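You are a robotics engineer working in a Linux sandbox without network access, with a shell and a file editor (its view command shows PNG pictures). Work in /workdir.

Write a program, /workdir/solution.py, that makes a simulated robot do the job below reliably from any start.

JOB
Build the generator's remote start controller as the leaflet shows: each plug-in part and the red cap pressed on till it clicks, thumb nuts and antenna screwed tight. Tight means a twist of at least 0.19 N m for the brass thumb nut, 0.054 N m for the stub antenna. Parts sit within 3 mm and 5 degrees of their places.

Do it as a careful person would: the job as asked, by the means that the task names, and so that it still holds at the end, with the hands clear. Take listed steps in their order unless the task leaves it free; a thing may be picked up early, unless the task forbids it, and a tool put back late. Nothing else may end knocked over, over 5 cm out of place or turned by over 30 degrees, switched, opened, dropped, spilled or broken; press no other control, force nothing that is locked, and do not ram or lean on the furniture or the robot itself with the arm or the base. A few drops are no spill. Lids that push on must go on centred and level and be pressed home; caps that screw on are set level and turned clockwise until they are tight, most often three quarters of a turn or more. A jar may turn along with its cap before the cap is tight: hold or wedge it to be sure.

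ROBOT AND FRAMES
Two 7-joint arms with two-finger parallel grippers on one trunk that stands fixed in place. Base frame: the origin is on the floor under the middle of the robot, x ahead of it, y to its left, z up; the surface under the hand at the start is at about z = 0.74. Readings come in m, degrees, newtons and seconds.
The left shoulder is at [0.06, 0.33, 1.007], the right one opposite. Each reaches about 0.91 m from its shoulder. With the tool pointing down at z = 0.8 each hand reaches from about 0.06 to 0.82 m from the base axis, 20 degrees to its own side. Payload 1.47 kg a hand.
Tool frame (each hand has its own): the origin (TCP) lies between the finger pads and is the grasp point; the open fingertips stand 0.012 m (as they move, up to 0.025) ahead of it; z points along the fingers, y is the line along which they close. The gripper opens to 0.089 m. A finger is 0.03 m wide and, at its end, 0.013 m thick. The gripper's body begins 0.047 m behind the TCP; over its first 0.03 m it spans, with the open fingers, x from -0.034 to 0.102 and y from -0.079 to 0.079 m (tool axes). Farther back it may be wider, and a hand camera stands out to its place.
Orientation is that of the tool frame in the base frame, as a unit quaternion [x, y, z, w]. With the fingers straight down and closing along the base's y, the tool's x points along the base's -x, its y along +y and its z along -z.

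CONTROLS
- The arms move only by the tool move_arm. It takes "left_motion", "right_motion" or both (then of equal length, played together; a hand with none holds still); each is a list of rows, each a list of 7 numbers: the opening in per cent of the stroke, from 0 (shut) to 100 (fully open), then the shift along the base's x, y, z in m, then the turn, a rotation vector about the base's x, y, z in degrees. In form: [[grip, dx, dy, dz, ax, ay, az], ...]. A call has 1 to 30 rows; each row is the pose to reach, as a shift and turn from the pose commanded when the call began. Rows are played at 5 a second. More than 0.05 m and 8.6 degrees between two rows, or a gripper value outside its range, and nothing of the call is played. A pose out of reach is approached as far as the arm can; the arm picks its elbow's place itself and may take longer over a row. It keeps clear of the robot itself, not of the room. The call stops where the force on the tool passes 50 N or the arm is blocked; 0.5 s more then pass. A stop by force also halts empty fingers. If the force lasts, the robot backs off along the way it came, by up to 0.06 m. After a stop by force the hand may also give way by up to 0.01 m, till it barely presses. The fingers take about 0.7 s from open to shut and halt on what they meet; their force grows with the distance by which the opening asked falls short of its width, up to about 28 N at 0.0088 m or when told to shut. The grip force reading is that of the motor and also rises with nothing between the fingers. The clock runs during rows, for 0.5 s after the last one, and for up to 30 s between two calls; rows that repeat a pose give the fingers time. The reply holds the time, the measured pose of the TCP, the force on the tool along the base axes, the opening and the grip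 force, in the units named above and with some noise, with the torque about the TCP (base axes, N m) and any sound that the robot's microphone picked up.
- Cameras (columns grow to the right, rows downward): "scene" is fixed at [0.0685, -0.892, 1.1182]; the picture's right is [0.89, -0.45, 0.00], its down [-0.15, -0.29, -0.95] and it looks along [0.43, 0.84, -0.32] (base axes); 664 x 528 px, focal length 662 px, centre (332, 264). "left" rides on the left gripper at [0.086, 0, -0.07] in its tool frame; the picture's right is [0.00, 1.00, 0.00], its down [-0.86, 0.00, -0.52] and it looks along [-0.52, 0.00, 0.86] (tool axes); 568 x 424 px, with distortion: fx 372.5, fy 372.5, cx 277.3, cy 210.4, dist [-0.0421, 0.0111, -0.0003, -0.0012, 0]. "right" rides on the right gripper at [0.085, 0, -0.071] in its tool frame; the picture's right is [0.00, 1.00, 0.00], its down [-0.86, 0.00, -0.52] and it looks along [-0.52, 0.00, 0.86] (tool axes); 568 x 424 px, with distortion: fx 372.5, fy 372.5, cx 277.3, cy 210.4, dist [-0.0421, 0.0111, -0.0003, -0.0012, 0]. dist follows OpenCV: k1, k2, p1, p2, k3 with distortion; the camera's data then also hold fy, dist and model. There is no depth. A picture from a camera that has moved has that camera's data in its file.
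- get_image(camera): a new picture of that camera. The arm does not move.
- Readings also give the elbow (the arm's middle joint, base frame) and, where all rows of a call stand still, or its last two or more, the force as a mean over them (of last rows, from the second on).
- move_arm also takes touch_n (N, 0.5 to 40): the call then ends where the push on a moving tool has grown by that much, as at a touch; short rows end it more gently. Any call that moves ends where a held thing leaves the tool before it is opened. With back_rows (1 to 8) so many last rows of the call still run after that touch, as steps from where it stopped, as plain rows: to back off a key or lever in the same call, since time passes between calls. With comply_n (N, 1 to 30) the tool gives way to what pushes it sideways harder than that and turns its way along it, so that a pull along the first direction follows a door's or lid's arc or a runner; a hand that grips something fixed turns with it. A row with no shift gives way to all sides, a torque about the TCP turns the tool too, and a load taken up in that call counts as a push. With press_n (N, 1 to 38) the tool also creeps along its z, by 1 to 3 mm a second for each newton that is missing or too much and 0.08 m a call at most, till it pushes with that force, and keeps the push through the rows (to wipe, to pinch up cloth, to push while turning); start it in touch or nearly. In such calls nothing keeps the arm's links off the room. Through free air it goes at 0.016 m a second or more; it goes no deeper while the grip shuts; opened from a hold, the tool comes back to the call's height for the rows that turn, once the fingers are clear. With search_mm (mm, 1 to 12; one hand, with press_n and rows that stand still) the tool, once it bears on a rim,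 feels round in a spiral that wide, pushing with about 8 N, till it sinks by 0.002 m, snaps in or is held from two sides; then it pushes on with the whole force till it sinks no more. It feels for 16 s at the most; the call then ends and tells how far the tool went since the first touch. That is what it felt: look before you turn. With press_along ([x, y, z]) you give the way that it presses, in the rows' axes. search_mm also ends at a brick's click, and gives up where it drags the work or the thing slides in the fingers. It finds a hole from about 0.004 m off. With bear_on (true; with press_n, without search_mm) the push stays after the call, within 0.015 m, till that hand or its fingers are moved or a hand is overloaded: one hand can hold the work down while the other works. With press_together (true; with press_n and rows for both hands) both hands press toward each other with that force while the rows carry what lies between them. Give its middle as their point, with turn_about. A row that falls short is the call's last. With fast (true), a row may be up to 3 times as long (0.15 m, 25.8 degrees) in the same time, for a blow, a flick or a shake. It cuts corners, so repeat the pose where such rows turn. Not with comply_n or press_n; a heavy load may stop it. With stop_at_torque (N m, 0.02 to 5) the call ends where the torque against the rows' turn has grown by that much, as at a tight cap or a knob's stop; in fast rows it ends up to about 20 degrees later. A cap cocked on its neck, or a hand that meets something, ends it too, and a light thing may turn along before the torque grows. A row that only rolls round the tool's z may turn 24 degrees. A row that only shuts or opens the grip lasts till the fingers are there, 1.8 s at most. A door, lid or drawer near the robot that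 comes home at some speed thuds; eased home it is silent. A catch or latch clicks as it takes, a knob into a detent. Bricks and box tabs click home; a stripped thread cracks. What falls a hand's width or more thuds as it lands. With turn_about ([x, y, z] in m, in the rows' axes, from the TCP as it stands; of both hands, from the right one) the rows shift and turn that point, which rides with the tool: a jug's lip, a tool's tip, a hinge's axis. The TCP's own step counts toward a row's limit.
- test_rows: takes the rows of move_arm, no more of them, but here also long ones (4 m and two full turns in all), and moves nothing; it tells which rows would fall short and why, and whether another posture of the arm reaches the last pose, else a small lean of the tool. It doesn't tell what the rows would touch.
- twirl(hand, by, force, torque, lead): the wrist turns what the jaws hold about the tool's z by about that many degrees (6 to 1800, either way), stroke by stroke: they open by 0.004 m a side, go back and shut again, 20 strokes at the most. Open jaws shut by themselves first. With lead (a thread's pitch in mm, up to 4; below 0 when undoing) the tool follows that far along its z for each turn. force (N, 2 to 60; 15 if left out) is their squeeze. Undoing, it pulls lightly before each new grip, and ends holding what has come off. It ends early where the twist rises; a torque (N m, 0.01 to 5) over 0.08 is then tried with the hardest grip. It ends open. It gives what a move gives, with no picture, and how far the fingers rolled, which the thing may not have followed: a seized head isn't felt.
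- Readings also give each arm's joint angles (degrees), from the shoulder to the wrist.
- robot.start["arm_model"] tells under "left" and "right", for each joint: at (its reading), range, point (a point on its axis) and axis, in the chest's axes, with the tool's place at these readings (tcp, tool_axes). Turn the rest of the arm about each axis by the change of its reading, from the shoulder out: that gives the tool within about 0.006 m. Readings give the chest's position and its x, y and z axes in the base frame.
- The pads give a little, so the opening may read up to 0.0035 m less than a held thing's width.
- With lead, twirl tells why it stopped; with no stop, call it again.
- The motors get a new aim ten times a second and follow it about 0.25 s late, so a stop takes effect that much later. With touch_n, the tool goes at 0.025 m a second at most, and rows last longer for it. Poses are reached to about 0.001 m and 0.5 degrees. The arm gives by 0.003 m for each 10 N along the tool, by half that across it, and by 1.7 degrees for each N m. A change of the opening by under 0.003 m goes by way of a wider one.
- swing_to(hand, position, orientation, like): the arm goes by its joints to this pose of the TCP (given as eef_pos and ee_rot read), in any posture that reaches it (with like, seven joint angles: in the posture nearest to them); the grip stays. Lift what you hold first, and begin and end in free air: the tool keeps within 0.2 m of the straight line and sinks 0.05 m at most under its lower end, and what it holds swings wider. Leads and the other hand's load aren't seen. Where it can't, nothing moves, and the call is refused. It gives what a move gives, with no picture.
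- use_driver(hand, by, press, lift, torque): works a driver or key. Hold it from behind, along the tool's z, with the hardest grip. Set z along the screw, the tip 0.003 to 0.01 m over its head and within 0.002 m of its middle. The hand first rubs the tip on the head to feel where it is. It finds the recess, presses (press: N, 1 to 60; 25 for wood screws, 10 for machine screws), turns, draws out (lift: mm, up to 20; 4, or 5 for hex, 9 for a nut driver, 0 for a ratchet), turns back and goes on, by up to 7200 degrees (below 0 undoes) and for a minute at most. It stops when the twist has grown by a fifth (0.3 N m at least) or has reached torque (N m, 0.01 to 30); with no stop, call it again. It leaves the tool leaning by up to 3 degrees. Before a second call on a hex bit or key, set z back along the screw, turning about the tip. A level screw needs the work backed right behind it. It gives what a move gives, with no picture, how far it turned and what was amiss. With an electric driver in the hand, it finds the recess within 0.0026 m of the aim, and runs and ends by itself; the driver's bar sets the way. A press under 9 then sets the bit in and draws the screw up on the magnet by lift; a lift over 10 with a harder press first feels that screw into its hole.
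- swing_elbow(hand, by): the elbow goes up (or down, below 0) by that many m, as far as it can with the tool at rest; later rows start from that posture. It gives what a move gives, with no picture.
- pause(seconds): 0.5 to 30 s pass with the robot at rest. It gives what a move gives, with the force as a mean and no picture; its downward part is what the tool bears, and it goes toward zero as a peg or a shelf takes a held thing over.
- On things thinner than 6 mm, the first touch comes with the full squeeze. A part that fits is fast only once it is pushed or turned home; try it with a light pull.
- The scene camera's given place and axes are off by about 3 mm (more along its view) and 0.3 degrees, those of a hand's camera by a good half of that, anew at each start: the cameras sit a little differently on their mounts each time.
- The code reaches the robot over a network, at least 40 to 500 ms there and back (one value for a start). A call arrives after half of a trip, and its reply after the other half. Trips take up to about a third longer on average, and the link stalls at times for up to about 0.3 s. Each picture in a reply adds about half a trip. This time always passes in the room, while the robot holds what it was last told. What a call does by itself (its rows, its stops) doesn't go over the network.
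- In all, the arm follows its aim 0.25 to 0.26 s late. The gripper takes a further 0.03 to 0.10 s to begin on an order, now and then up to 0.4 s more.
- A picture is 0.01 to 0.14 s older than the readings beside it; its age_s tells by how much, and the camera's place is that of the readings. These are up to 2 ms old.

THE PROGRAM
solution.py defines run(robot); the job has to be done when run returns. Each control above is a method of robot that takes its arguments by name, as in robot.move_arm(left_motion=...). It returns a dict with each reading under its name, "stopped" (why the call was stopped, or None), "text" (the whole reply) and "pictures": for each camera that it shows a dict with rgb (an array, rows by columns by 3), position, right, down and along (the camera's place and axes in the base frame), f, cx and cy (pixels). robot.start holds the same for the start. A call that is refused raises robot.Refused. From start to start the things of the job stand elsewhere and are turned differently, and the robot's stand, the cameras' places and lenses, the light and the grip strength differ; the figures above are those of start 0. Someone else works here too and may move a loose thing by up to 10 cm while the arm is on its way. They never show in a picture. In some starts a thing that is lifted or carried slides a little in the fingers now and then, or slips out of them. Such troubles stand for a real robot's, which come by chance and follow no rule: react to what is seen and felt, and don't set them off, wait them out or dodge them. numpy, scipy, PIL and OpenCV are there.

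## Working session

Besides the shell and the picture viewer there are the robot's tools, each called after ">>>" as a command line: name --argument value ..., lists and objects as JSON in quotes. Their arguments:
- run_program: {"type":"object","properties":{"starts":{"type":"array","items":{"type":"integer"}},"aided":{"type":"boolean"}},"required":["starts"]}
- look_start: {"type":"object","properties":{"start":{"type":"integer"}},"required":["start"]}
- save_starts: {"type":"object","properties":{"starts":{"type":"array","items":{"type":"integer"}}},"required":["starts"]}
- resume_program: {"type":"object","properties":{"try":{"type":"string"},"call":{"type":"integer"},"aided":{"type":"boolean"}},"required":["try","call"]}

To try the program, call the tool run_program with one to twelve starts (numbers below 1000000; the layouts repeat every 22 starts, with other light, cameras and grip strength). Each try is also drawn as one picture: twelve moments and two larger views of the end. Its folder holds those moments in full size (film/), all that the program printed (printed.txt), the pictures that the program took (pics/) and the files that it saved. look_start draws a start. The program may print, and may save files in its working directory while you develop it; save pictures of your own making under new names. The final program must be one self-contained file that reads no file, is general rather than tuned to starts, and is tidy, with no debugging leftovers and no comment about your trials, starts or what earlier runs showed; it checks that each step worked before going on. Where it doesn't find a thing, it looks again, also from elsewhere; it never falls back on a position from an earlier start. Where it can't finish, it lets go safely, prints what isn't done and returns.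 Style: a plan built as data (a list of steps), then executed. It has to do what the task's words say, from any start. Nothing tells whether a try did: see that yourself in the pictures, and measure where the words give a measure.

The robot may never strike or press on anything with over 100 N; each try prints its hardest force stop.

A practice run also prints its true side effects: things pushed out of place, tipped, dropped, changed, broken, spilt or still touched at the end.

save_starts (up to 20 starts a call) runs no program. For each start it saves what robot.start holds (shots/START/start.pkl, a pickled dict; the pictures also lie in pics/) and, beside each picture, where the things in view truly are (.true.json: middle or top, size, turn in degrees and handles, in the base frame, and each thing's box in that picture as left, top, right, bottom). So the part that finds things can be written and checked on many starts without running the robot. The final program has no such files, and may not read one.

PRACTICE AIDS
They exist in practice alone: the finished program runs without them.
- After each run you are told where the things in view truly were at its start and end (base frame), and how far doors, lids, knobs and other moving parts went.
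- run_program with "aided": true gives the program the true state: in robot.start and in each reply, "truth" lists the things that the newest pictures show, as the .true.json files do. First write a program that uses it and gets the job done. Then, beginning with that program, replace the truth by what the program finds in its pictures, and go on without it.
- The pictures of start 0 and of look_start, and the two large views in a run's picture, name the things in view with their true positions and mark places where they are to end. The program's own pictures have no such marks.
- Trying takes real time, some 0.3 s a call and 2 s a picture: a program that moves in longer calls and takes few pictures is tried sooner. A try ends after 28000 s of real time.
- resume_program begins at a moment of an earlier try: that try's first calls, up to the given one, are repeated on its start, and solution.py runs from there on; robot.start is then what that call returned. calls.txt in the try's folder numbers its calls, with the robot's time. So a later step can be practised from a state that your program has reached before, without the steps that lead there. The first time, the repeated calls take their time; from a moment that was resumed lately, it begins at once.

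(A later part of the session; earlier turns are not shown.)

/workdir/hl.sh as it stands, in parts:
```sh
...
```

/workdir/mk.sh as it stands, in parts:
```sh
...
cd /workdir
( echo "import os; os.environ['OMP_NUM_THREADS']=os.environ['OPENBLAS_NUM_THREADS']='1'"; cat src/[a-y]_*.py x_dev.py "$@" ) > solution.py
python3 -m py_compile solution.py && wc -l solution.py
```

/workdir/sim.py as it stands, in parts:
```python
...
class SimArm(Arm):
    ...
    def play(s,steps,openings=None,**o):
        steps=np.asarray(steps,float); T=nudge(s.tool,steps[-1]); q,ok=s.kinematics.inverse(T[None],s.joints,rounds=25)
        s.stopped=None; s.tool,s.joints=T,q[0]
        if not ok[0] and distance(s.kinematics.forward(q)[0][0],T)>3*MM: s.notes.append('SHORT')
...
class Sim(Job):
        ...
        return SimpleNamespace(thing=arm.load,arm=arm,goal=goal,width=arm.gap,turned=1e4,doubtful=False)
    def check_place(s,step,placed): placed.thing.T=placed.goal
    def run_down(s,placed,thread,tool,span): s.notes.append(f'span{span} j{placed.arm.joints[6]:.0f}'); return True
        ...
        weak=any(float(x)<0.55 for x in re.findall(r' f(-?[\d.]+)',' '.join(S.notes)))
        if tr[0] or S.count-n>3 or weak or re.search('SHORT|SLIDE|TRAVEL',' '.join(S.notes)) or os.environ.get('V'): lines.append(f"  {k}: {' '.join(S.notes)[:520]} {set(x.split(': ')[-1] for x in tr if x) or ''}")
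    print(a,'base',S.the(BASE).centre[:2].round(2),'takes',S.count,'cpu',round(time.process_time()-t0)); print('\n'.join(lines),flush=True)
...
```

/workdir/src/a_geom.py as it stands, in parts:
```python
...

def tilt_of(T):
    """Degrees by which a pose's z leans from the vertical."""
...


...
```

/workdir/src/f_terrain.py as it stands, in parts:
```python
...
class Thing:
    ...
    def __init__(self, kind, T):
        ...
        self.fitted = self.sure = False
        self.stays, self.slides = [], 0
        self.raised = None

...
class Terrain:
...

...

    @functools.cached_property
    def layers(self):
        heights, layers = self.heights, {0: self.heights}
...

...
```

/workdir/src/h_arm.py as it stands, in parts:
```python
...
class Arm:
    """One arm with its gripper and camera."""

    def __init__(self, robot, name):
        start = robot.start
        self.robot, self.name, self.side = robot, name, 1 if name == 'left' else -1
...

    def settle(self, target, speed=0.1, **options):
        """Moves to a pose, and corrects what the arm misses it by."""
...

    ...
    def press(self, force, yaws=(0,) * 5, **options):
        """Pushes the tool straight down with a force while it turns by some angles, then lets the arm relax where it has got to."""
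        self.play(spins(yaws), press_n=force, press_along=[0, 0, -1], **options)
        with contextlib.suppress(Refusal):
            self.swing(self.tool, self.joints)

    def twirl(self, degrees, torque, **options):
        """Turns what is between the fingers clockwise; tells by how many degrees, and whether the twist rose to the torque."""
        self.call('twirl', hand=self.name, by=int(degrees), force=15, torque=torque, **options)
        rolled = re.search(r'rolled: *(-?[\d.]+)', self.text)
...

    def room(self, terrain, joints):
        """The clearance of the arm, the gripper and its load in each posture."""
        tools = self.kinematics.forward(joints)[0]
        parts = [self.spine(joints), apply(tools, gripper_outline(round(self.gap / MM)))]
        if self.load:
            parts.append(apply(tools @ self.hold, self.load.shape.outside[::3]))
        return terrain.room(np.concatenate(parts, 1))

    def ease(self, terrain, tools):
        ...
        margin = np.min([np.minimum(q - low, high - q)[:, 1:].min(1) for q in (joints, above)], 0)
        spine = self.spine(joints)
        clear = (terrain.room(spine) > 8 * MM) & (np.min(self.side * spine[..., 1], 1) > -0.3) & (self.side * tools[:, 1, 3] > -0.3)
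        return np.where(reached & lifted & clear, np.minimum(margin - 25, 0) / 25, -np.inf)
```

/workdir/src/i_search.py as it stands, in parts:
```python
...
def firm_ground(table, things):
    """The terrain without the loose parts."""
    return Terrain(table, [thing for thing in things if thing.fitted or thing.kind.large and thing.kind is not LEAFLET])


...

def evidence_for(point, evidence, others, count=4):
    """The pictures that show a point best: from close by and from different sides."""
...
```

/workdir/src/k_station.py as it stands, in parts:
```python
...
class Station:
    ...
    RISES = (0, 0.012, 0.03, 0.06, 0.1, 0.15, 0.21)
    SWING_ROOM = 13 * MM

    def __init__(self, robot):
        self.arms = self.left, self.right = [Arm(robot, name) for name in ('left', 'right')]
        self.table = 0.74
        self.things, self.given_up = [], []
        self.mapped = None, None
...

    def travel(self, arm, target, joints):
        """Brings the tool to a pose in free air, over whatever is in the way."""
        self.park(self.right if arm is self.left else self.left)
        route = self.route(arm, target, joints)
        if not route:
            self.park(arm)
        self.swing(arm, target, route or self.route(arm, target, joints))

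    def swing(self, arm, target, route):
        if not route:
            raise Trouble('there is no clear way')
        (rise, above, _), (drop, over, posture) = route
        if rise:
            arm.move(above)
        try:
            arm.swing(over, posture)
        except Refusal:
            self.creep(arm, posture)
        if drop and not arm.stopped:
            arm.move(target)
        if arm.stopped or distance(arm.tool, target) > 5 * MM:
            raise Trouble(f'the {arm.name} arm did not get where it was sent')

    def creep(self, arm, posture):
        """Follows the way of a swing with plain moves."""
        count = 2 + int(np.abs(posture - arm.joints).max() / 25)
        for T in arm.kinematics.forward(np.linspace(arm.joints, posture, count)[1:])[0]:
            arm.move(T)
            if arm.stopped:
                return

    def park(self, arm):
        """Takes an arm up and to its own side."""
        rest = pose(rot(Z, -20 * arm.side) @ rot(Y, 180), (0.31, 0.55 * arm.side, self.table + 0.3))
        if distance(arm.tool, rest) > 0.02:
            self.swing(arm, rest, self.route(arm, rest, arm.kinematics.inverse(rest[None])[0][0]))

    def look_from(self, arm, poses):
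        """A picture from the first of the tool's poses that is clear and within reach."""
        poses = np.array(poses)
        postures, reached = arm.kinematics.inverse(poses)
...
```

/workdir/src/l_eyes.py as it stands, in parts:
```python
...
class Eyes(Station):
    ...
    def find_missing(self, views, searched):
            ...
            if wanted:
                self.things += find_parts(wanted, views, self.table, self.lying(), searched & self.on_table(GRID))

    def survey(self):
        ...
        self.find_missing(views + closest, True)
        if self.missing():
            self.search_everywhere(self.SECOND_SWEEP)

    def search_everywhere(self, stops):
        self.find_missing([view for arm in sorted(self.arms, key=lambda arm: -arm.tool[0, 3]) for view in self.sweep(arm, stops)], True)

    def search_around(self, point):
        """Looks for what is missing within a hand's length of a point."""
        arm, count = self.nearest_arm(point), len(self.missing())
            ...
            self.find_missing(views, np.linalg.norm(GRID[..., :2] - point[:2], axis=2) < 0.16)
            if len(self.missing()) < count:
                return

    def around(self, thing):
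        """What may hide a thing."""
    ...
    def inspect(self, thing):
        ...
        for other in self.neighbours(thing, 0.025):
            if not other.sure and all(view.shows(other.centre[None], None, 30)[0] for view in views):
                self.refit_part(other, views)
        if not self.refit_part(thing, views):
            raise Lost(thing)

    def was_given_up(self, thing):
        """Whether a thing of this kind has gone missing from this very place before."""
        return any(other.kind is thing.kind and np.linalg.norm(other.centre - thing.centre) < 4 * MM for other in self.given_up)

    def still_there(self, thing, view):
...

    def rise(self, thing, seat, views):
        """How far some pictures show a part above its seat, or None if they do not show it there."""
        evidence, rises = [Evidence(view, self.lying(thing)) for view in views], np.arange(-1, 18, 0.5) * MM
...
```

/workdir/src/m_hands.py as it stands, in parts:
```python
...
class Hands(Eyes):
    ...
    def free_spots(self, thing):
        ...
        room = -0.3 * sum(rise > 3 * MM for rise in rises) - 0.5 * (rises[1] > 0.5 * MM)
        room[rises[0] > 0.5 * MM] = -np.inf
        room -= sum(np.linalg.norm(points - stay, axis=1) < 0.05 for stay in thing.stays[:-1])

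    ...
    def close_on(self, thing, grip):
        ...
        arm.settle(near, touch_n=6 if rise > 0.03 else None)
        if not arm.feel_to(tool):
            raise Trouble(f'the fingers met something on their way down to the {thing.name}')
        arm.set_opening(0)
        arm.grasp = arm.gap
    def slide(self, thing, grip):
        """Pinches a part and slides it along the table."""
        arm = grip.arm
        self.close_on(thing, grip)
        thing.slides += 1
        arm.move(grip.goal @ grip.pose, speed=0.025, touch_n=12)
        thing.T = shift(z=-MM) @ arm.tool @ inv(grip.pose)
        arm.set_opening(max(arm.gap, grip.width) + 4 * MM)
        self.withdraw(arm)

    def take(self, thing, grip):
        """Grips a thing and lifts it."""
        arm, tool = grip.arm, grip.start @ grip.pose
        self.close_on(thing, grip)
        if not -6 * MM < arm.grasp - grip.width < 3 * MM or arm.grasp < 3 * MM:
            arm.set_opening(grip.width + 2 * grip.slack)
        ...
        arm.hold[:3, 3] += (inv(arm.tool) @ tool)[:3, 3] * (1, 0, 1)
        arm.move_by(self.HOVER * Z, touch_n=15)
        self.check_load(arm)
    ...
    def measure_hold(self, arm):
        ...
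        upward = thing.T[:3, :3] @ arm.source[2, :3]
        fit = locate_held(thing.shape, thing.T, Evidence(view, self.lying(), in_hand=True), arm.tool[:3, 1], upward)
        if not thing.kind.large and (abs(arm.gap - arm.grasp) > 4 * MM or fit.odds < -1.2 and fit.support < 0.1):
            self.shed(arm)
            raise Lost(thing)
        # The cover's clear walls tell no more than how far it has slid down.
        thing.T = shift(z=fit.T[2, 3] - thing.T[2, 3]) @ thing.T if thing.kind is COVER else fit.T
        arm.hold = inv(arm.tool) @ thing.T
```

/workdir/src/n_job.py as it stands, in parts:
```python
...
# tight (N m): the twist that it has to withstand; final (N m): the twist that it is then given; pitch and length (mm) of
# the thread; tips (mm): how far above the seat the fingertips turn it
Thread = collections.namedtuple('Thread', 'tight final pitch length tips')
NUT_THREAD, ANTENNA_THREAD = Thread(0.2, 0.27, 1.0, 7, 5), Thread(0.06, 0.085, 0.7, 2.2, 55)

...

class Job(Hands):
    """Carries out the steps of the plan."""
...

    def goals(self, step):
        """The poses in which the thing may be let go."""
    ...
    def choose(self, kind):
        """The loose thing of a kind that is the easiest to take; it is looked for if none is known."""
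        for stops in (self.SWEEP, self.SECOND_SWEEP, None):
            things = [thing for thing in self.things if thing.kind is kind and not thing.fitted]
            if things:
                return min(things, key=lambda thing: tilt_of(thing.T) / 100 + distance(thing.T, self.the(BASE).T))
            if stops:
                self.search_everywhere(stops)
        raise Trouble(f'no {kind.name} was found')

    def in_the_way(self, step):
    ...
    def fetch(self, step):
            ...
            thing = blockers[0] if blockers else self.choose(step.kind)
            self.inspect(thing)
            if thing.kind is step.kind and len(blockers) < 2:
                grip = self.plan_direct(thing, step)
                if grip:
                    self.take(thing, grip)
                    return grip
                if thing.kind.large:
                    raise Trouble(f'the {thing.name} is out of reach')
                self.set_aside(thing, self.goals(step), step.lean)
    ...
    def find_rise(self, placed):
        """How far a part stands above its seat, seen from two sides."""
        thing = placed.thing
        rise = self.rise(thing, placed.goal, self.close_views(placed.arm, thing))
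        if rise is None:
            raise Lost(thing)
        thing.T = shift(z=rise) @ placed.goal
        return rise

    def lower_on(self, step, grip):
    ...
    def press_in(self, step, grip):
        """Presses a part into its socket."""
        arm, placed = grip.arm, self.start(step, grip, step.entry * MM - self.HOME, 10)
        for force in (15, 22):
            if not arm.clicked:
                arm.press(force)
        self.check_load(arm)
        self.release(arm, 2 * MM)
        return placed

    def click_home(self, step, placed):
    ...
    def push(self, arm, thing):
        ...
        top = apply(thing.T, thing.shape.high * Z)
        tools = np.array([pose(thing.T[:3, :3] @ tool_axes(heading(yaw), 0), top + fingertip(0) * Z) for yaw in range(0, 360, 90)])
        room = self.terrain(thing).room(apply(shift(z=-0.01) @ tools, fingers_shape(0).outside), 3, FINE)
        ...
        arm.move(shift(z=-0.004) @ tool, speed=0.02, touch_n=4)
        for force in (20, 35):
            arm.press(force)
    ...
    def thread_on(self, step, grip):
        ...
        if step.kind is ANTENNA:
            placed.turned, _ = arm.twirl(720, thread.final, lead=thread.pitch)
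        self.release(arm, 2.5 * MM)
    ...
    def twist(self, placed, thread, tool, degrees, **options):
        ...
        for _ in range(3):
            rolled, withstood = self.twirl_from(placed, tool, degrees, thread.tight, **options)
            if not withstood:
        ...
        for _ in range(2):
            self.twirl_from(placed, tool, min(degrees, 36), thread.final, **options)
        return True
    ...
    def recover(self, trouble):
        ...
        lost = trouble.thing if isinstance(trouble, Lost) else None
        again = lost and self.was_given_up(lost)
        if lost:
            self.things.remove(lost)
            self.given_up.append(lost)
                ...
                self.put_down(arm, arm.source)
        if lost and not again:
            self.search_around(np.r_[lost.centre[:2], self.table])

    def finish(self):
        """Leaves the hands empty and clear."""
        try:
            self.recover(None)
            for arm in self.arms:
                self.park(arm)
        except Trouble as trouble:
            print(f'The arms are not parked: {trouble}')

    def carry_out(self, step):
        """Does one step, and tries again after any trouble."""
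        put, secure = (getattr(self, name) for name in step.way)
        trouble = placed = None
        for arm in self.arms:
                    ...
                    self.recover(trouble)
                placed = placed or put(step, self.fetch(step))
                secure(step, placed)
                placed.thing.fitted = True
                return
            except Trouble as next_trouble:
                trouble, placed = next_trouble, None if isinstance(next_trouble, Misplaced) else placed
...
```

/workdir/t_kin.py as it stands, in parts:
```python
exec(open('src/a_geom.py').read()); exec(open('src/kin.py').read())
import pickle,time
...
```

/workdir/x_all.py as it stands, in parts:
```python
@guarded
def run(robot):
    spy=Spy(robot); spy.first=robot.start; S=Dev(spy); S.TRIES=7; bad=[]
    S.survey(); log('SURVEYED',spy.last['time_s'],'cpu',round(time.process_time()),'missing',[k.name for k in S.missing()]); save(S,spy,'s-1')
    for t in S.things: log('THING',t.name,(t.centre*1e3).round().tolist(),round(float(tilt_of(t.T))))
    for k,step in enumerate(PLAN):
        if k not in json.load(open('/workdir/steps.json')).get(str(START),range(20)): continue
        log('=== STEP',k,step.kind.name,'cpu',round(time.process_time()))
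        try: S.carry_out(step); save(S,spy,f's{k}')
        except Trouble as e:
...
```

View /workdir/v/a.jpg

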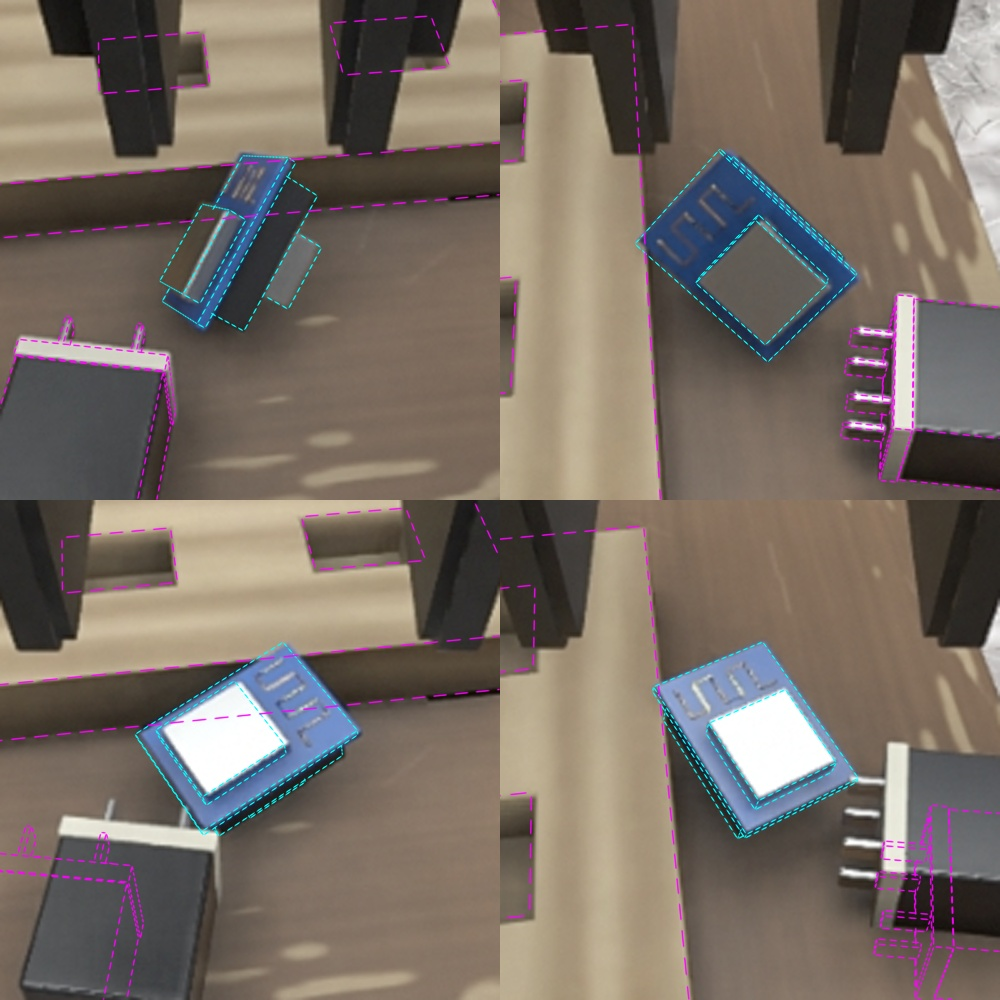

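```bash
cd /workdir; cp -r src old/src_e; python3 - <<'E'
import re
def sub(f,a,b,n=1):
    s=open(f).read(); assert s.count(a)>=1,(f,a); assert n==0 or s.count(a)==n,(f,a,s.count(a)); open(f,'w').write(s.replace(a,b))
H,K,L,M,N,I,F='src/h_arm.py','src/k_station.py','src/l_eyes.py','src/m_hands.py','src/n_job.py','src/i_search.py','src/f_terrain.py'
# ---- arm
sub(H,'''    """One arm with its gripper and camera."""

''','''    """One arm with its gripper and camera."""
    SPLAY = 0.08 * MM  # how far the tool gives way outward for each newton with which it pushes down

''')
sub(H,'''    def settle(self, target''','''    def follow(self, poses):
        """Takes the tool through some poses, one row for each."""
        for part in np.array_split(poses, math.ceil(len(poses) / 22)):
            self.play([step_between(self.tool, T) for T in part])
            if self.stopped:
                return

    def settle(self, target''')
sub(H,'''        """Pushes the tool straight down with a force while it turns by some angles, then lets the arm relax where it has got to."""
        self.play(spins(yaws), press_n=force, press_along=[0, 0, -1], **options)
''','''        """Pushes the tool straight down with a force while it turns by some angles, then lets the arm relax where it has got to."""
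        steps = spins(yaws)
        if not options:
            inward = unit((self.kinematics.shoulder - self.tool[:3, 3])[:2])
            steps[:, :2] = np.minimum(np.arange(1, len(steps) + 1) / 2, 1)[:, None] * self.SPLAY * force * inward
        self.play(steps, press_n=force, press_along=[0, 0, -1], **options)
''')
sub(H,"def twirl(self, degrees, torque, **options):","def twirl(self, degrees, torque, **options):")
sub(H,"by=int(degrees), force=15, torque=torque","by=int(degrees), torque=torque")
sub(H,'''        tools = self.kinematics.forward(joints)[0]
        parts = [self.spine(joints), apply(tools, gripper_outline(round(self.gap / MM)))]
        if self.load:
            parts.append(apply(tools @ self.hold, self.load.shape.outside[::3]))
        return terrain.room(np.concatenate(parts, 1))
''','''        return terrain.room(np.concatenate([self.spine(joints), apply(self.kinematics.forward(joints)[0], self.outline())], 1))
''')
sub(H,'''    def room(self, terrain, joints):''','''    def outline(self):
        """Points around the gripper and its load, in the tool's frame."""
        points = gripper_outline(round(self.gap / MM))
        return np.vstack([points, apply(self.hold, self.load.shape.outside[::3])]) if self.load else points

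    def room(self, terrain, joints):''')
sub(H,'''        spine = self.spine(joints)
        clear = (terrain.room(spine) > 8 * MM) & (np.min(self.side * spine[..., 1], 1) > -0.3) & (self.side * tools[:, 1, 3] > -0.3)
        return np.where(reached & lifted & clear, np.minimum(margin - 25, 0) / 25, -np.inf)''','''        elbow, spine = np.minimum(joints[:, 3], above[:, 3]), self.spine(joints)
        points = np.concatenate([spine, tools[:, None, :3, 3]], 1)
        across = (-self.side * points[..., 1] - np.clip(points[..., 0] - 0.15, 0, 0.3)).max(1)
        clear = reached & lifted & (terrain.room(spine) > 8 * MM) & (across < 0) & (elbow > 45)
        return np.where(clear, np.minimum(margin - 25, 0) / 25 + np.minimum(elbow - 70, 0) / 20, -np.inf)''')
# ---- station
s=open(K).read()
a=s.index('    def travel(self'); b=s.index('    def look_from(')
s=s[:a]+'''    def travel(self, arm, target, joints):
        """Brings the tool to a pose in free air, over whatever is in the way."""
        self.park(self.right if arm is self.left else self.left)
        if self.go(arm, target, joints):
            return
        if not arm.load:
            self.park(arm)
        if arm.load or not self.go(arm, target, joints):
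            raise Trouble('there is no clear way')

    def go(self, arm, target, joints):
        """Gets to a pose by gliding (first, with a load) or by swinging; tells whether it got there."""
        for way in (self.glide, self.swing) if arm.load else (self.swing, self.glide):
            if way(arm, target, joints):
                if arm.stopped:
                    raise Trouble(f'the {arm.name} arm was stopped on its way')
                if distance(arm.tool, target) < 5 * MM and angle_between(arm.tool, target) < 4:
                    return True
        return False

    def swing(self, arm, target, joints):
        """Rises, swings by the joints and comes down; tells whether there was a clear way."""
        route = self.route(arm, target, joints)
        if not route:
            return False
        (rise, above, _), (drop, over, posture) = route
        if rise:
            arm.move(above)
        try:
            arm.swing(over, posture)
        except Refusal:
            arm.follow(arm.kinematics.forward(self.between(arm, over, posture))[0][1:])
        if drop and not arm.stopped:
            arm.move(target)
        return True

    def between(self, arm, target, joints):
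        """The postures on the way of a swing, close enough together to be played as rows."""
        tools = arm.kinematics.forward(np.linspace(arm.joints, joints, 11))[0]
        rows = 10 * np.maximum(angle_between(tools[1:], tools[:-1]) / 6.5, distance(tools[1:], tools[:-1]) / 0.025).max()
        return np.linspace(arm.joints, joints, 3 + int(rows))

    def glide(self, arm, target, joints):
        """Goes straight across, no higher than need be; tells whether there was such a way."""
        terrain, postures = self.terrain(), self.between(arm, target, joints)
        tools = arm.kinematics.forward(postures)[0]
        tools[:, :3, 3] = np.linspace(arm.tool[:3, 3], target[:3, 3], len(tools))
        tools[[0, -1]] = arm.tool, target
        points = apply(tools, arm.outline())
        lifts = (np.maximum(terrain.height(points, 14) + self.SWING_ROOM, self.table + self.LOWEST) - points[..., 2]).max(1)
        lifts[[0, -1]] = np.maximum(lifts[[0, -1]], 0)
        heights, rows = ndimage.maximum_filter(tools[:, 2, 3] + lifts, 3), np.arange(len(tools))
        tools[:, 2, 3] = (heights - 0.012 * np.abs(rows[:, None] - rows)).max(1)
        postures, reached = arm.kinematics.inverse(tools, postures, rounds=20)
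        if not reached.all() or terrain.room(arm.spine(postures)).min() < self.SWING_ROOM:
            return False
        if distance(arm.tool, tools[0]) > 4 * MM:
            arm.move(tools[0])
        if not arm.stopped:
            arm.follow(tools[1:])
        if not arm.stopped and distance(arm.tool, target) > 2 * MM:
            arm.move(target)
        return True

    def park(self, arm):
        """Takes an arm up and to its own side."""
        rest = pose(rot(Z, -20 * arm.side) @ rot(Y, 180), (0.31, 0.55 * arm.side, self.table + 0.3))
        if distance(arm.tool, rest) > 0.02 and not self.go(arm, rest, arm.kinematics.inverse(rest[None])[0][0]):
            raise Trouble(f'the {arm.name} arm cannot be taken out of the way')

'''+s[b:]
s=s.replace('''    SWING_ROOM = 13 * MM
''','''    SWING_ROOM = 13 * MM
    LOWEST = 28 * MM  # how far above the bare table a load is carried
''').replace("self.things, self.given_up = [], []","self.things, self.given_up, self.mirages = [], [], []").replace("self.between(arm, over, posture)","self.between(arm, posture)").replace("def between(self, arm, target, joints)","def between(self, arm, joints)").replace("self.between(arm, target, joints)","self.between(arm, joints)")
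open(K,'w').write(s)
# ---- search
sub(I,'''    """The terrain without the loose parts."""
    return Terrain(table, [thing for thing in things if thing.fitted or thing.kind.large and thing.kind is not LEAFLET])
''','''    """The terrain without the loose parts, and with the holes in the tray and in the sockets."""
    terrain = Terrain(table, [thing for thing in things if thing.fitted or thing.kind.large and thing.kind is not LEAFLET])
    for thing in things:
        if thing.kind in (TRAY, BOARD):
            terrain.hollow([apply(thing.T, s.corners) for s in thing.shape.solids if s.material in ('slot', 'hole')], 11 * MM)
    return terrain
''')
sub(F,'''    @functools.cached_property
    def layers(self):''','''    def hollow(self, outlines, depth):
        """Sinks holes with some outlines, which lie on one level, where nothing covers them."""
        holes = np.zeros(self.SIZE, np.uint8)
        for outline in outlines:
            cv2.fillConvexPoly(holes, cv2.convexHull(self.cells(outline)[:, ::-1].astype(np.int32)), 1)
        bare = np.abs(self.heights - round(outlines[0][0, 2] / self.UNIT)) < MM / self.UNIT
        self.heights[bare & (cv2.dilate(holes, np.ones((5, 5), np.uint8)) > 0)] -= round(depth / self.UNIT)

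    @functools.cached_property
    def layers(self):''')
sub(F,"self.stays, self.slides = [], 0","self.stays, self.slides, self.bumps = [], 0, 0")
sub(I,'''def evidence_for(''','''def temper(shape, T, fit, evidence):
    """A pose on the way from T to a fit: the nearer the fit, the better that shows than a plain slide down from T."""
    slid = np.array([shift(z=-drop * MM) @ T for drop in np.arange(0, 6.1, 0.5)])
    plain = assess(shape, slid[full_merit([evidence], shape, slid, 1).argmax()], [evidence])
    shares = np.clip(0.2 + 1.6 * (fit.support - plain.support), [0.2, 0.2, 0.55, 0.2, 0.2, 0.2], 0.9)
    centre = shift(*shape.middle)
    return nudge(T @ centre, shares * step_between(T @ centre, fit.T @ centre)) @ inv(centre)


def locate_seated(shape, seat, evidence):
    """The pose of a part on or above its seat: square to it, unless a pose near that shows clearly better."""
    poses = np.array([shift(z=rise * MM) @ seat for rise in np.arange(-1, 18, 0.5)])
    poses = poses[np.argsort(-full_merit(evidence, shape, poses, 2))[:12]]
    square = assess(shape, poses[0], evidence)
    for blur, size in ((2, 1), (1, 0.4)):
        poses, scores = climb(shape, poses, lambda trials: full_merit(evidence, shape, trials, blur), size * np.r_[[1.5 * MM] * 3, [0.04] * 3])
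    askew = assess(shape, poses[scores.argmax()], evidence)
    return askew if askew.support > square.support + 0.15 else square


def evidence_for(''')
# ---- eyes
s=open(L).read(); s=s[:s.index('\n    def rise(self')]; open(L,'w').write(s)
sub(L,"find_parts(wanted, views, self.table, self.lying(), searched","find_parts(wanted, views, self.table, self.lying() + self.mirages, searched")
sub(L,'''        if self.missing():
            self.search_everywhere(self.SECOND_SWEEP)

    def search_everywhere(self, stops):
        self.find_missing([view for arm in sorted(self.arms, key=lambda arm: -arm.tool[0, 3]) for view in self.sweep(arm, stops)], True)
''','''        self.search_everywhere([self.SECOND_SWEEP], 0)

    def search_everywhere(self, sweeps, spared):
        """Goes through some sweeps with both arms till no more than `spared` things are missing."""
        for stops in sweeps:
            if len(self.missing()) > spared:
                self.find_missing([view for arm in sorted(self.arms, key=lambda arm: -arm.tool[0, 3]) for view in self.sweep(arm, stops)], True)
''')
sub(L,'''        """Looks for what is missing within a hand's length of a point."""''','''        """Looks for a missing thing within a hand's length of a point, and then farther off."""''')
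sub(L,'''            if len(self.missing()) < count:
                return
''','''            if len(self.missing()) < count:
                return
        self.search_everywhere([self.SWEEP], count - 1)
''')
sub(L,'''            if not other.sure and all(view.shows(other.centre[None], None, 30)[0] for view in views):
                self.refit_part(other, views)
        if not self.refit_part(thing, views):
            raise Lost(thing)

    def was_given_up(self, thing):
        """Whether a thing of this kind has gone missing from this very place before."""
        return any(other.kind is thing.kind and np.linalg.norm(other.centre - thing.centre) < 4 * MM for other in self.given_up)
''','''            if all(view.shows(other.centre[None], None, 30)[0] for view in views):
                if not (other.sure and assess(other.shape, other.T, [Evidence(view, self.lying(other)) for view in views]).support > 0.35):
                    self.refit_part(other, views)
        if not self.refit_part(thing, views):
            if self.was_given_up(thing, 10 * MM):
                self.mirages.append(thing)
            raise Lost(thing)

    def was_given_up(self, thing, within=4 * MM):
        """Whether a thing of this kind has gone missing from this very place before."""
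        return any(other.kind is thing.kind and np.linalg.norm(other.centre - thing.centre) < within for other in self.given_up)
''')
# ---- hands
sub(M,'''        room[rises[0] > 0.5 * MM] = -np.inf
''','''        room -= np.abs(points[:, 2] - self.table - TRAY_TOP * MM) < MM
        room[rises[0] > 0.5 * MM] = -np.inf
''')
sub(M,'''        if not arm.feel_to(tool):
            raise Trouble(f'the fingers met''','''        if not arm.feel_to(tool):
            thing.bumps += 1
            raise Trouble(f'the fingers met''')
sub(M,"arm.move_by(self.HOVER * Z, touch_n=15)","arm.move_by((self.LOWEST + 2 * MM) * Z, touch_n=15)")
sub(M,'''        fit = locate_held(thing.shape, thing.T, Evidence(view, self.lying(), in_hand=True), arm.tool[:3, 1], upward)
''','''        evidence = Evidence(view, self.lying(), in_hand=True)
        fit = locate_held(thing.shape, thing.T, evidence, arm.tool[:3, 1], upward)
''')
sub(M,'''        # The cover's clear walls tell no more than how far it has slid down.
        thing.T = shift(z=fit.T[2, 3] - thing.T[2, 3]) @ thing.T if thing.kind is COVER else fit.T
''','''        if thing.kind is COVER:  # its clear walls tell no more than how far it has slid down
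            thing.T = shift(z=fit.T[2, 3] - thing.T[2, 3]) @ thing.T
        else:
            thing.T = fit.T if thing.kind.large else temper(thing.shape, thing.T, fit, evidence)
''')
# ---- job
sub(N,'''; tips (mm): how far above the seat the fingertips turn it
Thread = collections.namedtuple('Thread', 'tight final pitch length tips')
NUT_THREAD, ANTENNA_THREAD = Thread(0.2, 0.27, 1.0, 7, 5), Thread(0.06, 0.085, 0.7, 2.2, 55)''','''; tips (mm): how far above the seat the fingertips turn it; squeeze (N): how hard they hold it
Thread = collections.namedtuple('Thread', 'tight final pitch length tips squeeze')
NUT_THREAD, ANTENNA_THREAD = Thread(0.2, 0.27, 1.0, 7, 5, 24), Thread(0.06, 0.085, 0.7, 2.2, 55, 15)''')
sub(N,'''class Job(Hands):''','''class Missing(Exception):
    """A thing is nowhere to be found."""


class Job(Hands):''')
sub(N,'''        for stops in (self.SWEEP, self.SECOND_SWEEP, None):
            things = [thing for thing in self.things if thing.kind is kind and not thing.fitted]
            if things:
                return min(things, key=lambda thing: tilt_of(thing.T) / 100 + distance(thing.T, self.the(BASE).T))
            if stops:
                self.search_everywhere(stops)
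        raise Trouble(f'no {kind.name} was found')
''','''        for stops in (self.SECOND_SWEEP, self.AROUND_BASE, self.SWEEP, None):
            things = [thing for thing in self.things if thing.kind is kind and not thing.fitted]
            if things:
                return min(things, key=lambda thing: tilt_of(thing.T) / 100 + distance(thing.T, self.the(BASE).T))
            if stops:
                self.search_everywhere([stops], 0)
                self.mirages.clear()
        raise Missing(f'no {kind.name} was found')
''')
sub(N,'''            self.inspect(thing)
            if thing.kind is step.kind and len(blockers) < 2:
''','''            self.inspect(thing)
            crowding = self.neighbours(thing, 0.02) if thing.bumps > 1 else []
            if crowding:
                thing.bumps = 0
                self.inspect(crowding[0])
                self.set_aside(crowding[0])
            elif thing.kind is step.kind and len(blockers) < 2:
''')
sub(N,'''        thing = placed.thing
        rise = self.rise(thing, placed.goal, self.close_views(placed.arm, thing))
        if rise is None:
            raise Lost(thing)
        thing.T = shift(z=rise) @ placed.goal
        return rise
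''','''        thing, goal = placed.thing, placed.goal
        fit = locate_seated(thing.shape, goal, [Evidence(view, self.lying(thing)) for view in self.close_views(placed.arm, thing)])
        thing.T = fit.T
        if not plausible(fit) or aside(fit.T, goal) > 3.5 * MM or tilt_of(fit.T) > 12:
            raise Misplaced(f'the {thing.name} is not on its seat')
        return fit.T[2, 3] - goal[2, 3]
''')
sub('src/a_geom.py','''def tilt_of(T):''','''def aside(A, B):
    """The level distance between two poses."""
    return np.linalg.norm(A[:2, 3] - B[:2, 3])


def tilt_of(T):''')
sub('src/a_geom.py','def aside(A, B)','def level_distance(A, B)'); sub(N,'aside(fit.T, goal)','level_distance(fit.T, goal)')
sub(N,'''        arm, placed = grip.arm, self.start(step, grip, step.entry * MM - self.HOME, 10)
        for force in (15, 22):
            if not arm.clicked:
                arm.press(force)
        self.check_load(arm)
        self.release(arm, 2 * MM)
        return placed
''','''        arm = grip.arm
        for _ in range(3):
            placed = self.start(step, grip, step.entry * MM - self.HOME, 10)
            for force in (16, 24):
                if not arm.clicked:
                    arm.press(force)
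            height = self.height(arm, placed.goal)
            if arm.clicked or level_distance(arm.load.T, placed.goal) < 3 * MM and height < step.entry * MM / 2:
                self.release(arm, 2 * MM)
                return placed
            self.withdraw(arm)
        raise Trouble(f'the {step.kind.name} did not go into its socket')
''')
sub(N,"tools = np.array([pose(thing.T[:3, :3] @ tool_axes(heading(yaw), 0), top","tools = np.array([pose(tool_axes(heading(yaw_of(thing.T) + yaw), 0), top")
sub(N,"for force in (20, 35):","for force in (22, 35):")
sub(N,"arm.twirl(720, thread.final, lead=thread.pitch)","arm.twirl(720, thread.final, force=thread.squeeze, lead=thread.pitch)")
sub(N,"degrees, thread.tight, **options)","degrees, thread.tight, force=thread.squeeze, **options)")
sub(N,"min(degrees, 36), thread.final, **options)","min(degrees, 36), thread.final, force=thread.squeeze, **options)")
sub(N,'''        again = lost and self.was_given_up(lost)
        if lost:
''','''        if lost:
''')
sub(N,'''        if lost and not again:
''','''        if lost:
''')
sub(N,'''        """Leaves the hands empty and clear."""
        try:
            self.recover(None)
            for arm in self.arms:
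                self.park(arm)
        except Trouble as trouble:
            print(f'The arms are not parked: {trouble}')
''','''        """Leaves the hands empty and clear."""
        with contextlib.suppress(Trouble, ValueError):
            self.recover(None)
        for arm in self.arms:
            try:
                if arm.load:
                    arm.move_by((self.table - arm.tool[2, 3]) * Z, speed=0.02, touch_n=3)
                    self.release(arm, 5 * MM)
                self.park(arm)
            except Trouble as trouble:
                print(f'The {arm.name} arm is not parked: {trouble}')
''')
sub(N,'''                placed = placed or put(step, self.fetch(step))
''','''                if not placed:
                    self.check_host(step)
                    placed = put(step, self.fetch(step))
''')
sub(N,'''                placed.thing.fitted = True
                return
            except Trouble as next_trouble:''','''                placed.thing.fitted, placed.thing.sure = True, not step.kind.large
                return
            except (Trouble, ValueError) as next_trouble:''')
sub(N,'''    def goals(self, step):''','''    def check_host(self, step):
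        """Measures the board or the cover again before the first thing goes on it: its nuts may have shifted it."""
        host = self.the(step.host)
        if step.host is not BASE and not host.sure:
            laid = host.T
            if self.refit_level(host, self.close_views(self.nearest_arm(host.centre), host)) < 0.3 or distance(host.T, laid) > 4 * MM:
                host.T = laid
            host.sure = True

    def goals(self, step):''')
sub(N,'''    except Trouble as trouble:
        print(f'Stopped''','''    except Exception as trouble:
        print(f'Stopped''')
E
python3 - <<'E'
import pickle,numpy as np
s=pickle.load(open('/workdir/shots/0/start.pkl','rb')); print(s['arm_model']['left']['range'])
E
grep -n "\.sure" src/*.py
```

```text
[[-175.0, 175.0], [-116.0, 118.0], [-175.0, 175.0], [-3.0, 181.0], [-175.0, 175.0], [-95.0, 178.0], [-175.0, 175.0]]
src/f_terrain.py:9:        self.fitted = self.sure = False
src/l_eyes.py:166:        alike = {other.kind: other for other in self.things if other.kind.key == thing.kind.key and not (other.sure or other.kind.large)}
src/l_eyes.py:168:                for kind in [thing.kind] + [kind for kind in alike if not (kind is thing.kind or thing.sure)]}
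src/l_eyes.py:175:        thing.T, thing.sure = fits[kind].T, fits[kind].support > 0.45
src/l_eyes.py:187:                if not (other.sure and assess(other.shape, other.T, [Evidence(view, self.lying(other)) for view in views]).support > 0.35):
src/n_job.py:46:        if step.host is not BASE and not host.sure:
src/n_job.py:50:            host.sure = True
src/n_job.py:332:                placed.thing.fitted, placed.thing.sure = True, not step.kind.large
```

```bash
cd /workdir; python3 - <<'E'
def sub(f,a,b,n=1):
    s=open(f).read(); assert s.count(a)==n,(f,a,s.count(a)); open(f,'w').write(s.replace(a,b))
sub('src/n_job.py',"placed.thing.fitted, placed.thing.sure = True, not step.kind.large","placed.thing.fitted = True")
sub('src/l_eyes.py',"for other in self.things if other.kind.key == thing.kind.key and not (other.sure or other.kind.large)}","for other in self.things\n                 if other.kind.key == thing.kind.key and not (other.sure or other.fitted or other.kind.large)}")
sub('src/k_station.py','''        for way in (self.glide, self.swing) if''','''        arm.stopped = None
        for way in (self.glide, self.swing) if''')
sub('src/h_arm.py',"np.minimum(np.arange(1, len(steps) + 1) / 2, 1)[:, None] * self.SPLAY * force * inward","np.outer(1 - 0.6 ** np.arange(1, len(steps) + 1), self.SPLAY * force * inward)")
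sub('src/h_arm.py',"SPLAY = 0.08 *","SPLAY = 0.085 *")
s=open('x_dev.py').read()
a=s.index('    def rise(s'); b=s.index('    def dump(')
s=s[:a]+'''    def find_rise(s,placed):
        t=placed.thing; s.seen=None
        try: return Job.find_rise(s,placed)
        finally:
          if s.seen:
            f=assess(t.shape,t.T,[Evidence(view,s.lying(t)) for view in s.seen]); log('RISE',((t.T[:3,3]-placed.goal[:3,3])*1e3).round(1).tolist(),len(s.seen),round(float(f.area)),round(float(f.odds),1),round(float(f.support),2),s.vs(t))
            shot(s.seen[0],[t],f'{s.n():03d}_rise'); s.dump('rise',t,placed.goal,s.seen)
    def check_host(s,step):
        h=s.the(step.host); T=h.T; Job.check_host(s,step)
        if T is not h.T: log('HOST',h.name,(step_between(T,h.T)*np.r_[[1000]*3,[57.3]*3]).round(1).tolist(),round(s.support(h,h.T,s.seen),2),s.vs(h))
    def glide(s,arm,target,joints):
        r=Job.glide(s,arm,target,joints)
        if not r or not arm.load or distance(arm.tool,target)>3*MM or np.abs(arm.joints-joints).max()>35: log('GLIDE',r,bool(arm.load),round(float(distance(arm.tool,target))*1e3),joints.round().tolist(),arm.joints.round().tolist())
        return r
    def search_everywhere(s,sweeps,spared):
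        if len(s.missing())>spared: log('SEARCH',[k.name for k in s.missing()])
        Job.search_everywhere(s,sweeps,spared)
'''+s[b:]
s=s.replace("        log('RECOVER',trouble); Job.recover(s,trouble)","""        log('RECOVER',trouble)
        if isinstance(trouble,ValueError): log(''.join(traceback.format_exception(trouble)))
        Job.recover(s,trouble)""")
open('x_dev.py','w').write(s)
open('x_all.py','w').write('''@guarded
def run(robot):
    spy=Spy(robot); spy.first=robot.start; S=Dev(spy); S.TRIES=8; bad=[]
    S.survey(); log('SURVEYED',spy.last['time_s'],'cpu',round(time.process_time()),'missing',[k.name for k in S.missing()]); save(S,spy,'s-1')
    for t in S.things: log('THING',t.name,(t.centre*1e3).round().tolist(),round(float(tilt_of(t.T))))
    for k,step in enumerate(PLAN):
        log('=== STEP',k,step.kind.name,'cpu',round(time.process_time()),'wall',round(time.time()-T0))
        try: S.carry_out(step); save(S,spy,f's{k}')
        except Exception as e:
            log('GAVE UP',e,traceback.format_exc()[-500:]); bad.append(k); break
    print('ALL DONE' if not bad else f'GAVE UP {bad}')
    S.finish(); log('END cpu',round(time.process_time()),'wall',round(time.time()-T0))
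''')
s=open('sim.py').read()
s=s.replace('''        steps=np.asarray(steps,float); T=nudge(s.tool,steps[-1]); q,ok=s.kinematics.inverse(T[None],s.joints,rounds=25)
''','''        steps=np.asarray(steps,float); Ts=nudge(s.tool,steps); q=s.joints[None]; L=np.r_[[s.tool],Ts]
        assert distance(L[1:],L[:-1]).max()<0.05 and angle_between(L[1:],L[:-1]).max()<8.6,(distance(L[1:],L[:-1]).max(),angle_between(L[1:],L[:-1]).max())
        for T in Ts[3::4]: q,ok=s.kinematics.inverse(T[None],q[0],rounds=4)
        T=Ts[-1]; q,ok=s.kinematics.inverse(T[None],q[0],rounds=15)
''').replace('''    def check_place(''','''    def check_host(s,step): pass
    def glide(s,arm,*a):
        r=Job.glide(s,arm,*a)
        if not r or not arm.load: s.notes.append(f'GLIDE{int(r)}{int(bool(arm.load))}')
        return r
    def check_place(''').replace("'SHORT|SLIDE|TRAVEL'","'SHORT|SLIDE|TRAVEL|GLIDE'")
open('sim.py','w').write(s)
E
for r in 168 169 170 171 172 173 174 175 183; do grep "=== STEP" runs/029_start$r/log.txt | tail -1; done
(timeout 400 python3 -m cProfile -o /tmp/prof sim.py 17 > /tmp/s1 2>&1 & timeout 400 python3 sim.py 7 > /tmp/s2 2>&1; wait); cut -c1-330 /tmp/s1 /tmp/s2 | head -50; python3 -c "
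import pstats; pstats.Stats('/tmp/prof').sort_stats('tottime').print_stats(10)" | tail -16 | cut -c1-150
```

```text
=== STEP 19 stub antenna cpu 800
=== STEP 19 stub antenna cpu 532
=== STEP 15 clear cover cpu 1076
=== STEP 19 stub antenna cpu 706
=== STEP 19 stub antenna cpu 720
=== STEP 19 stub antenna cpu 566
=== STEP 19 stub antenna cpu 824
=== STEP 19 stub antenna cpu 774
=== STEP 19 stub antenna cpu 1165
17 base [0.35 0.  ] takes 24 cpu 81
  3: SLIDE r30 w42 F-0.6 s3 by -18,6,-25 fus87:r47/40 w29 f0.6 s6 
maxrss 286
7 base [ 0.55 -0.  ] takes 29 cpu 99
  3: SLIDE r0 w33 F0.0 s6 by -12,0,-25 fus87:r52/35 w29 f0.7 s6 
maxrss 281
   Ordered by: internal time
   List reduced from 2549 to 10 due to restriction <10>

   ncalls  tottime  percall  cumtime  percall filename:lineno(function)
    30306   16.108    0.001   24.911    0.001 /workdir/src/g_kin.py:16(forward)
     1488   10.065    0.007   56.715    0.038 /workdir/src/g_kin.py:42(inverse)
   224718    6.831    0.000    6.929    0.000 /workdir/src/a_geom.py:50(apply)
     2172    3.017    0.001    8.664    0.004 /workdir/src/f_terrain.py:84(room)
     2310    2.872    0.001    2.872    0.001 {dilate}
     4918    2.202    0.000    3.914    0.001 /workdir/src/f_terrain.py:76(cells)
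   229224    2.029    0.000    2.029    0.000 {method 'reduce' of 'numpy.ufunc' objects}
```

```bash
cd /workdir; (timeout 1100 python3 sim.py 0 1 2 3 4 5 6 8 9 10 > /tmp/s1 2>&1 & timeout 1100 python3 sim.py 11 12 13 14 15 16 18 19 20 21 > /tmp/s2 2>&1 &) ; cat > t42.py <<'E'
from dev import *
for f in sorted(glob.glob('runs/02[79]*/d_*_rise.pkl')):
    d=load_dump(f); k=d['kind']; ev=[Evidence(v,d['things']) for v in d['views']]
    fit=locate_seated(k.shape,d['T'],ev); c=apply(fit.T,k.shape.middle)
    t=min([t for t in d['truth'] if t['name']==k.name] or [dict(centre=[0,0,0],tilt=0)],key=lambda t:np.linalg.norm(t['centre']-c))
    print(f[14:17],f[-13:-9],k.name[:10],((fit.T[:3,3]-d['T'][:3,3])*1e3).round(1),'err',((c-t['centre'])*1e3).round(1),round(float(tilt_of(fit.T))),t['tilt'],round(float(fit.support),2),plausible(fit))
E
python3 t42.py
```

```text
146 0364 yellow bla [ 1.3 -0.3  3.9] err [-0.1 -0.2  0.4] 1 1 0.58 True
147 0299 brass thum [0. 0. 1.] err [-48.8 -67.4  19.4] 0 0 0.58 True
147 0470 brass thum [0.  0.  1.5] err [-48.8 -67.4  19.9] 0 0 0.61 True
147 2011 blue wirel [ 0.9 -4.2  6. ] err [-0.3  0.8  0.3] 12 18 0.52 True
148 0180 brass thum [0.  0.  7.5] err [494.6 136.6 784.9] 0 0 0.62 True
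148 0414 yellow bla [ 2.  -0.4  4.9] err [-0.2  0.1  0.4] 1 1 0.53 True
150 0745 cube relay [0.4 0.  1.7] err [ 0.8  0.  -0.1] 4 4 0.63 True
168 0287 brass thum [0.  0.  1.5] err [544.4  37.2 778.9] 0 0 0.58 True
168 0447 brass thum [0.  0.  1.5] err [544.4  37.2 778.9] 0 0 0.6 True
168 0608 brass thum [0. 0. 1.] err [544.4  37.2 778.4] 0 0 0.58 True
168 0769 brass thum [0. 0. 1.] err [544.4  37.2 778.4] 0 0 0.56 True
168 1166 blue blade [-4.4  1.6 -5.1] err [ 0.6 -8.1 -0.6] 5 29 0.31 True
168 1211 blue blade [ 2.  -0.5  4.7] err [0.1 0.4 0.2] 0 1 0.47 True
170 0144 brass thum [0. 0. 7.] err [ 0.5 -0.5  0.4] 0 0 0.53 True
170 0437 blue blade [ 0.  0. -1.] err [-7.2 12.4  2.4] 0 16 0.02 False
170 0555 green term [0. 0. 2.] err [-0.8 -0.4  0.5] 0 0 0.47 True
170 0961 cube relay [0.9 1.9 2.1] err [0.1 0.4 0.2] 2 4 0.49 True
171 1315 stub anten [0.  0.  0.5] err [-1.2  0.  -0.2] 0 0 0.49 True
172 0464 green blad [ 0.   0.  14.5] err [ -4.5 -13.   16.9] 0 180 0.13 False
172 1325 cube relay [-1.  -1.   2.3] err [-0.2 -0.5 -0.6] 7 8 0.55 True
172 1475 brass thum [0. 0. 9.] err [ 545.5 -197.8  777.7] 0 0 0.58 True
173 0223 brass thum [10.7  4.   0.1] err [555.6 -81.8 777.5] 9 0 0.29 True
173 0396 yellow bla [ 2.1 -0.5  2.6] err [-0.5  0.8  0.1] 3 2 0.57 True
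173 0839 cube relay [3.1 0.1 1.7] err [ 0.4  0.9 -0.2] 3 5 0.61 True
174 0444 yellow bla [ 1.7 -0.8  3.4] err [-0.1  0.3 -0.1] 3 3 0.59 True
183 0384 yellow bla [0. 0. 4.] err [-4.3 15.6  8.4] 0 29 0.08 False
```

```bash
cd /workdir; ./hl.sh 029_start173 2 | head -24; ./hl.sh 029_start172 4 | tail -22 | cut -c1-150
```

```text
182: === STEP 2 nut cpu 177
188: INSPECT nut at [741.0 277.0 767.0] tilt 3.7 moved 2.1 support 0.56 cpu 5 
188: TAKE nut left tilt 4 0 firm 1.53 slack 0.006 width 0.025 goal [544.14 -86.36 777.2] 0
191: THERE True 521 3.0 0.36 
202: HOLD [-2.6 0.4 4.8 -0.6 -2.6 0.1] 503 2.8 0.42 
204: HOLD [-1.1 0.1 1.0 -0.2 -1.1 -0.2] 524 2.9 0.45 
206 move_ p [542.8 -91.9 813.2] F [0.1 -0.7 -0.2] g 25.2 27.5 STOP6: TOUCH; 
206: HEIGHT 9.9 off [0.4 0. ]
207 move_ p [548.9 -88.2 804.3] F [-0.8 0.1 0.7] g 24.7 27.6 went: [0.0055 0.0041 -0.0089] STOP2: it sank and bears again or is held from two sides
208: HEIGHT 1.1 off [7.2 4.5]
208: RELEASE nut [551.36 -81.89 771.26 2.12 0.28 -104.99]
210: ROLL -75 23
214 move_ p [545.4 -86.4 810.9] F [0 0.6 0.7] g 30 0.4 STOP5: TOUCH; 
216: RECOVER the fingers met something on their way down to the nut
223: RISE None 2 1020 0 0.04 
223: RECOVER the nut is not where it was
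237: INSPECT nut at [556.0 -79.0 780.0] tilt 40.8 moved 1.5 support 0.32 cpu 6 
237: TAKE nut right tilt 20 30 firm 1.32 slack 0.0045000000000000005 width 0.025 goal [520.94 -325.06 760.0] 0
240: THERE True 506 3.3 0.45 
248: HOLD [-3.9 0.5 2.3 -0.4 -3.3 0.4] 505 3.3 0.62 
249 move_ p [519.1 -313.1 791.8] F [-0.1 0.2 0.7] g 24.8 27.8 STOP16: TOUCH; 
249: RELEASE nut [521.01 -325.36 757.0 -0.18 -0.02 99.97]
257: INSPECT nut at [521.0 -328.0 768.0] tilt 2.7 moved 4.6 support 0.54 cpu 6 
257: TAKE nut right tilt 3 0 firm 1.53 slack 0.006 width 0.025 goal [544.14 -86.36 777.2] 0
424: === STEP 4 green fuse cpu 339
430: INSPECT green fuse at [580 -556.0 744.0] tilt 86.9 moved 0.6 support 0.71 cpu 23 TRUTH d [0.3 -0.6 -0.4] tilt 87/87 yaw -157/22
430: TAKE green fuse right tilt 37 50 firm 0.71 slack 0.006 width 0.029 goal [545.48 -17.99 784.2] 0
433: THERE True 502 1.0 0.46 TRUTH d [0.3 -0.6 -0.4] tilt 87/87 yaw -157/22
444: HOLD [-0.4 0 2.8 0.5 8.2 -0.9] 277 0.3 0.53 TRUTH d [0.5 2.2 -2.2] tilt 8/1 yaw -89/91
446: HOLD [-0.2 -0.5 0 0 -0.5 -0.2] 277 0.4 0.57 TRUTH d [0.4 1.4 -3.0] tilt 1/9 yaw -90/90
450 move_ p [545.6 -42.8 826.2] F [-0.3 -0.9 0.7] g 29.5 28.0 STOP4: TOUCH; 
450: HEIGHT 9.0 off [0. 0.]
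451 move_ p [548.9 -39.6 820.3] F [0.4 0.3 1.4] g 29.5 28.1 went: [0.0033 0.0031 -0.0056] STOP2: it sank and bears again or is held from two sides
452: HEIGHT 3.1 off [2.8 3.2]
456: RELEASE green fuse [551.41 -10.61 782.37 -1.17 0.74 -90.8]
464: RISE None 2 720 -1.4 0.06 TRUTH d [-4.5 -13.0 2.4] tilt 0/180 yaw -90/-90
464: RECOVER the green fuse is not where it was
569: RECOVER no green fuse was found
662: RECOVER no green fuse was found
755: RECOVER no green fuse was found
848: RECOVER no green fuse was found
941: RECOVER no green fuse was found
1034: GAVE UP no green fuse was found
1034: RECOVER None
```

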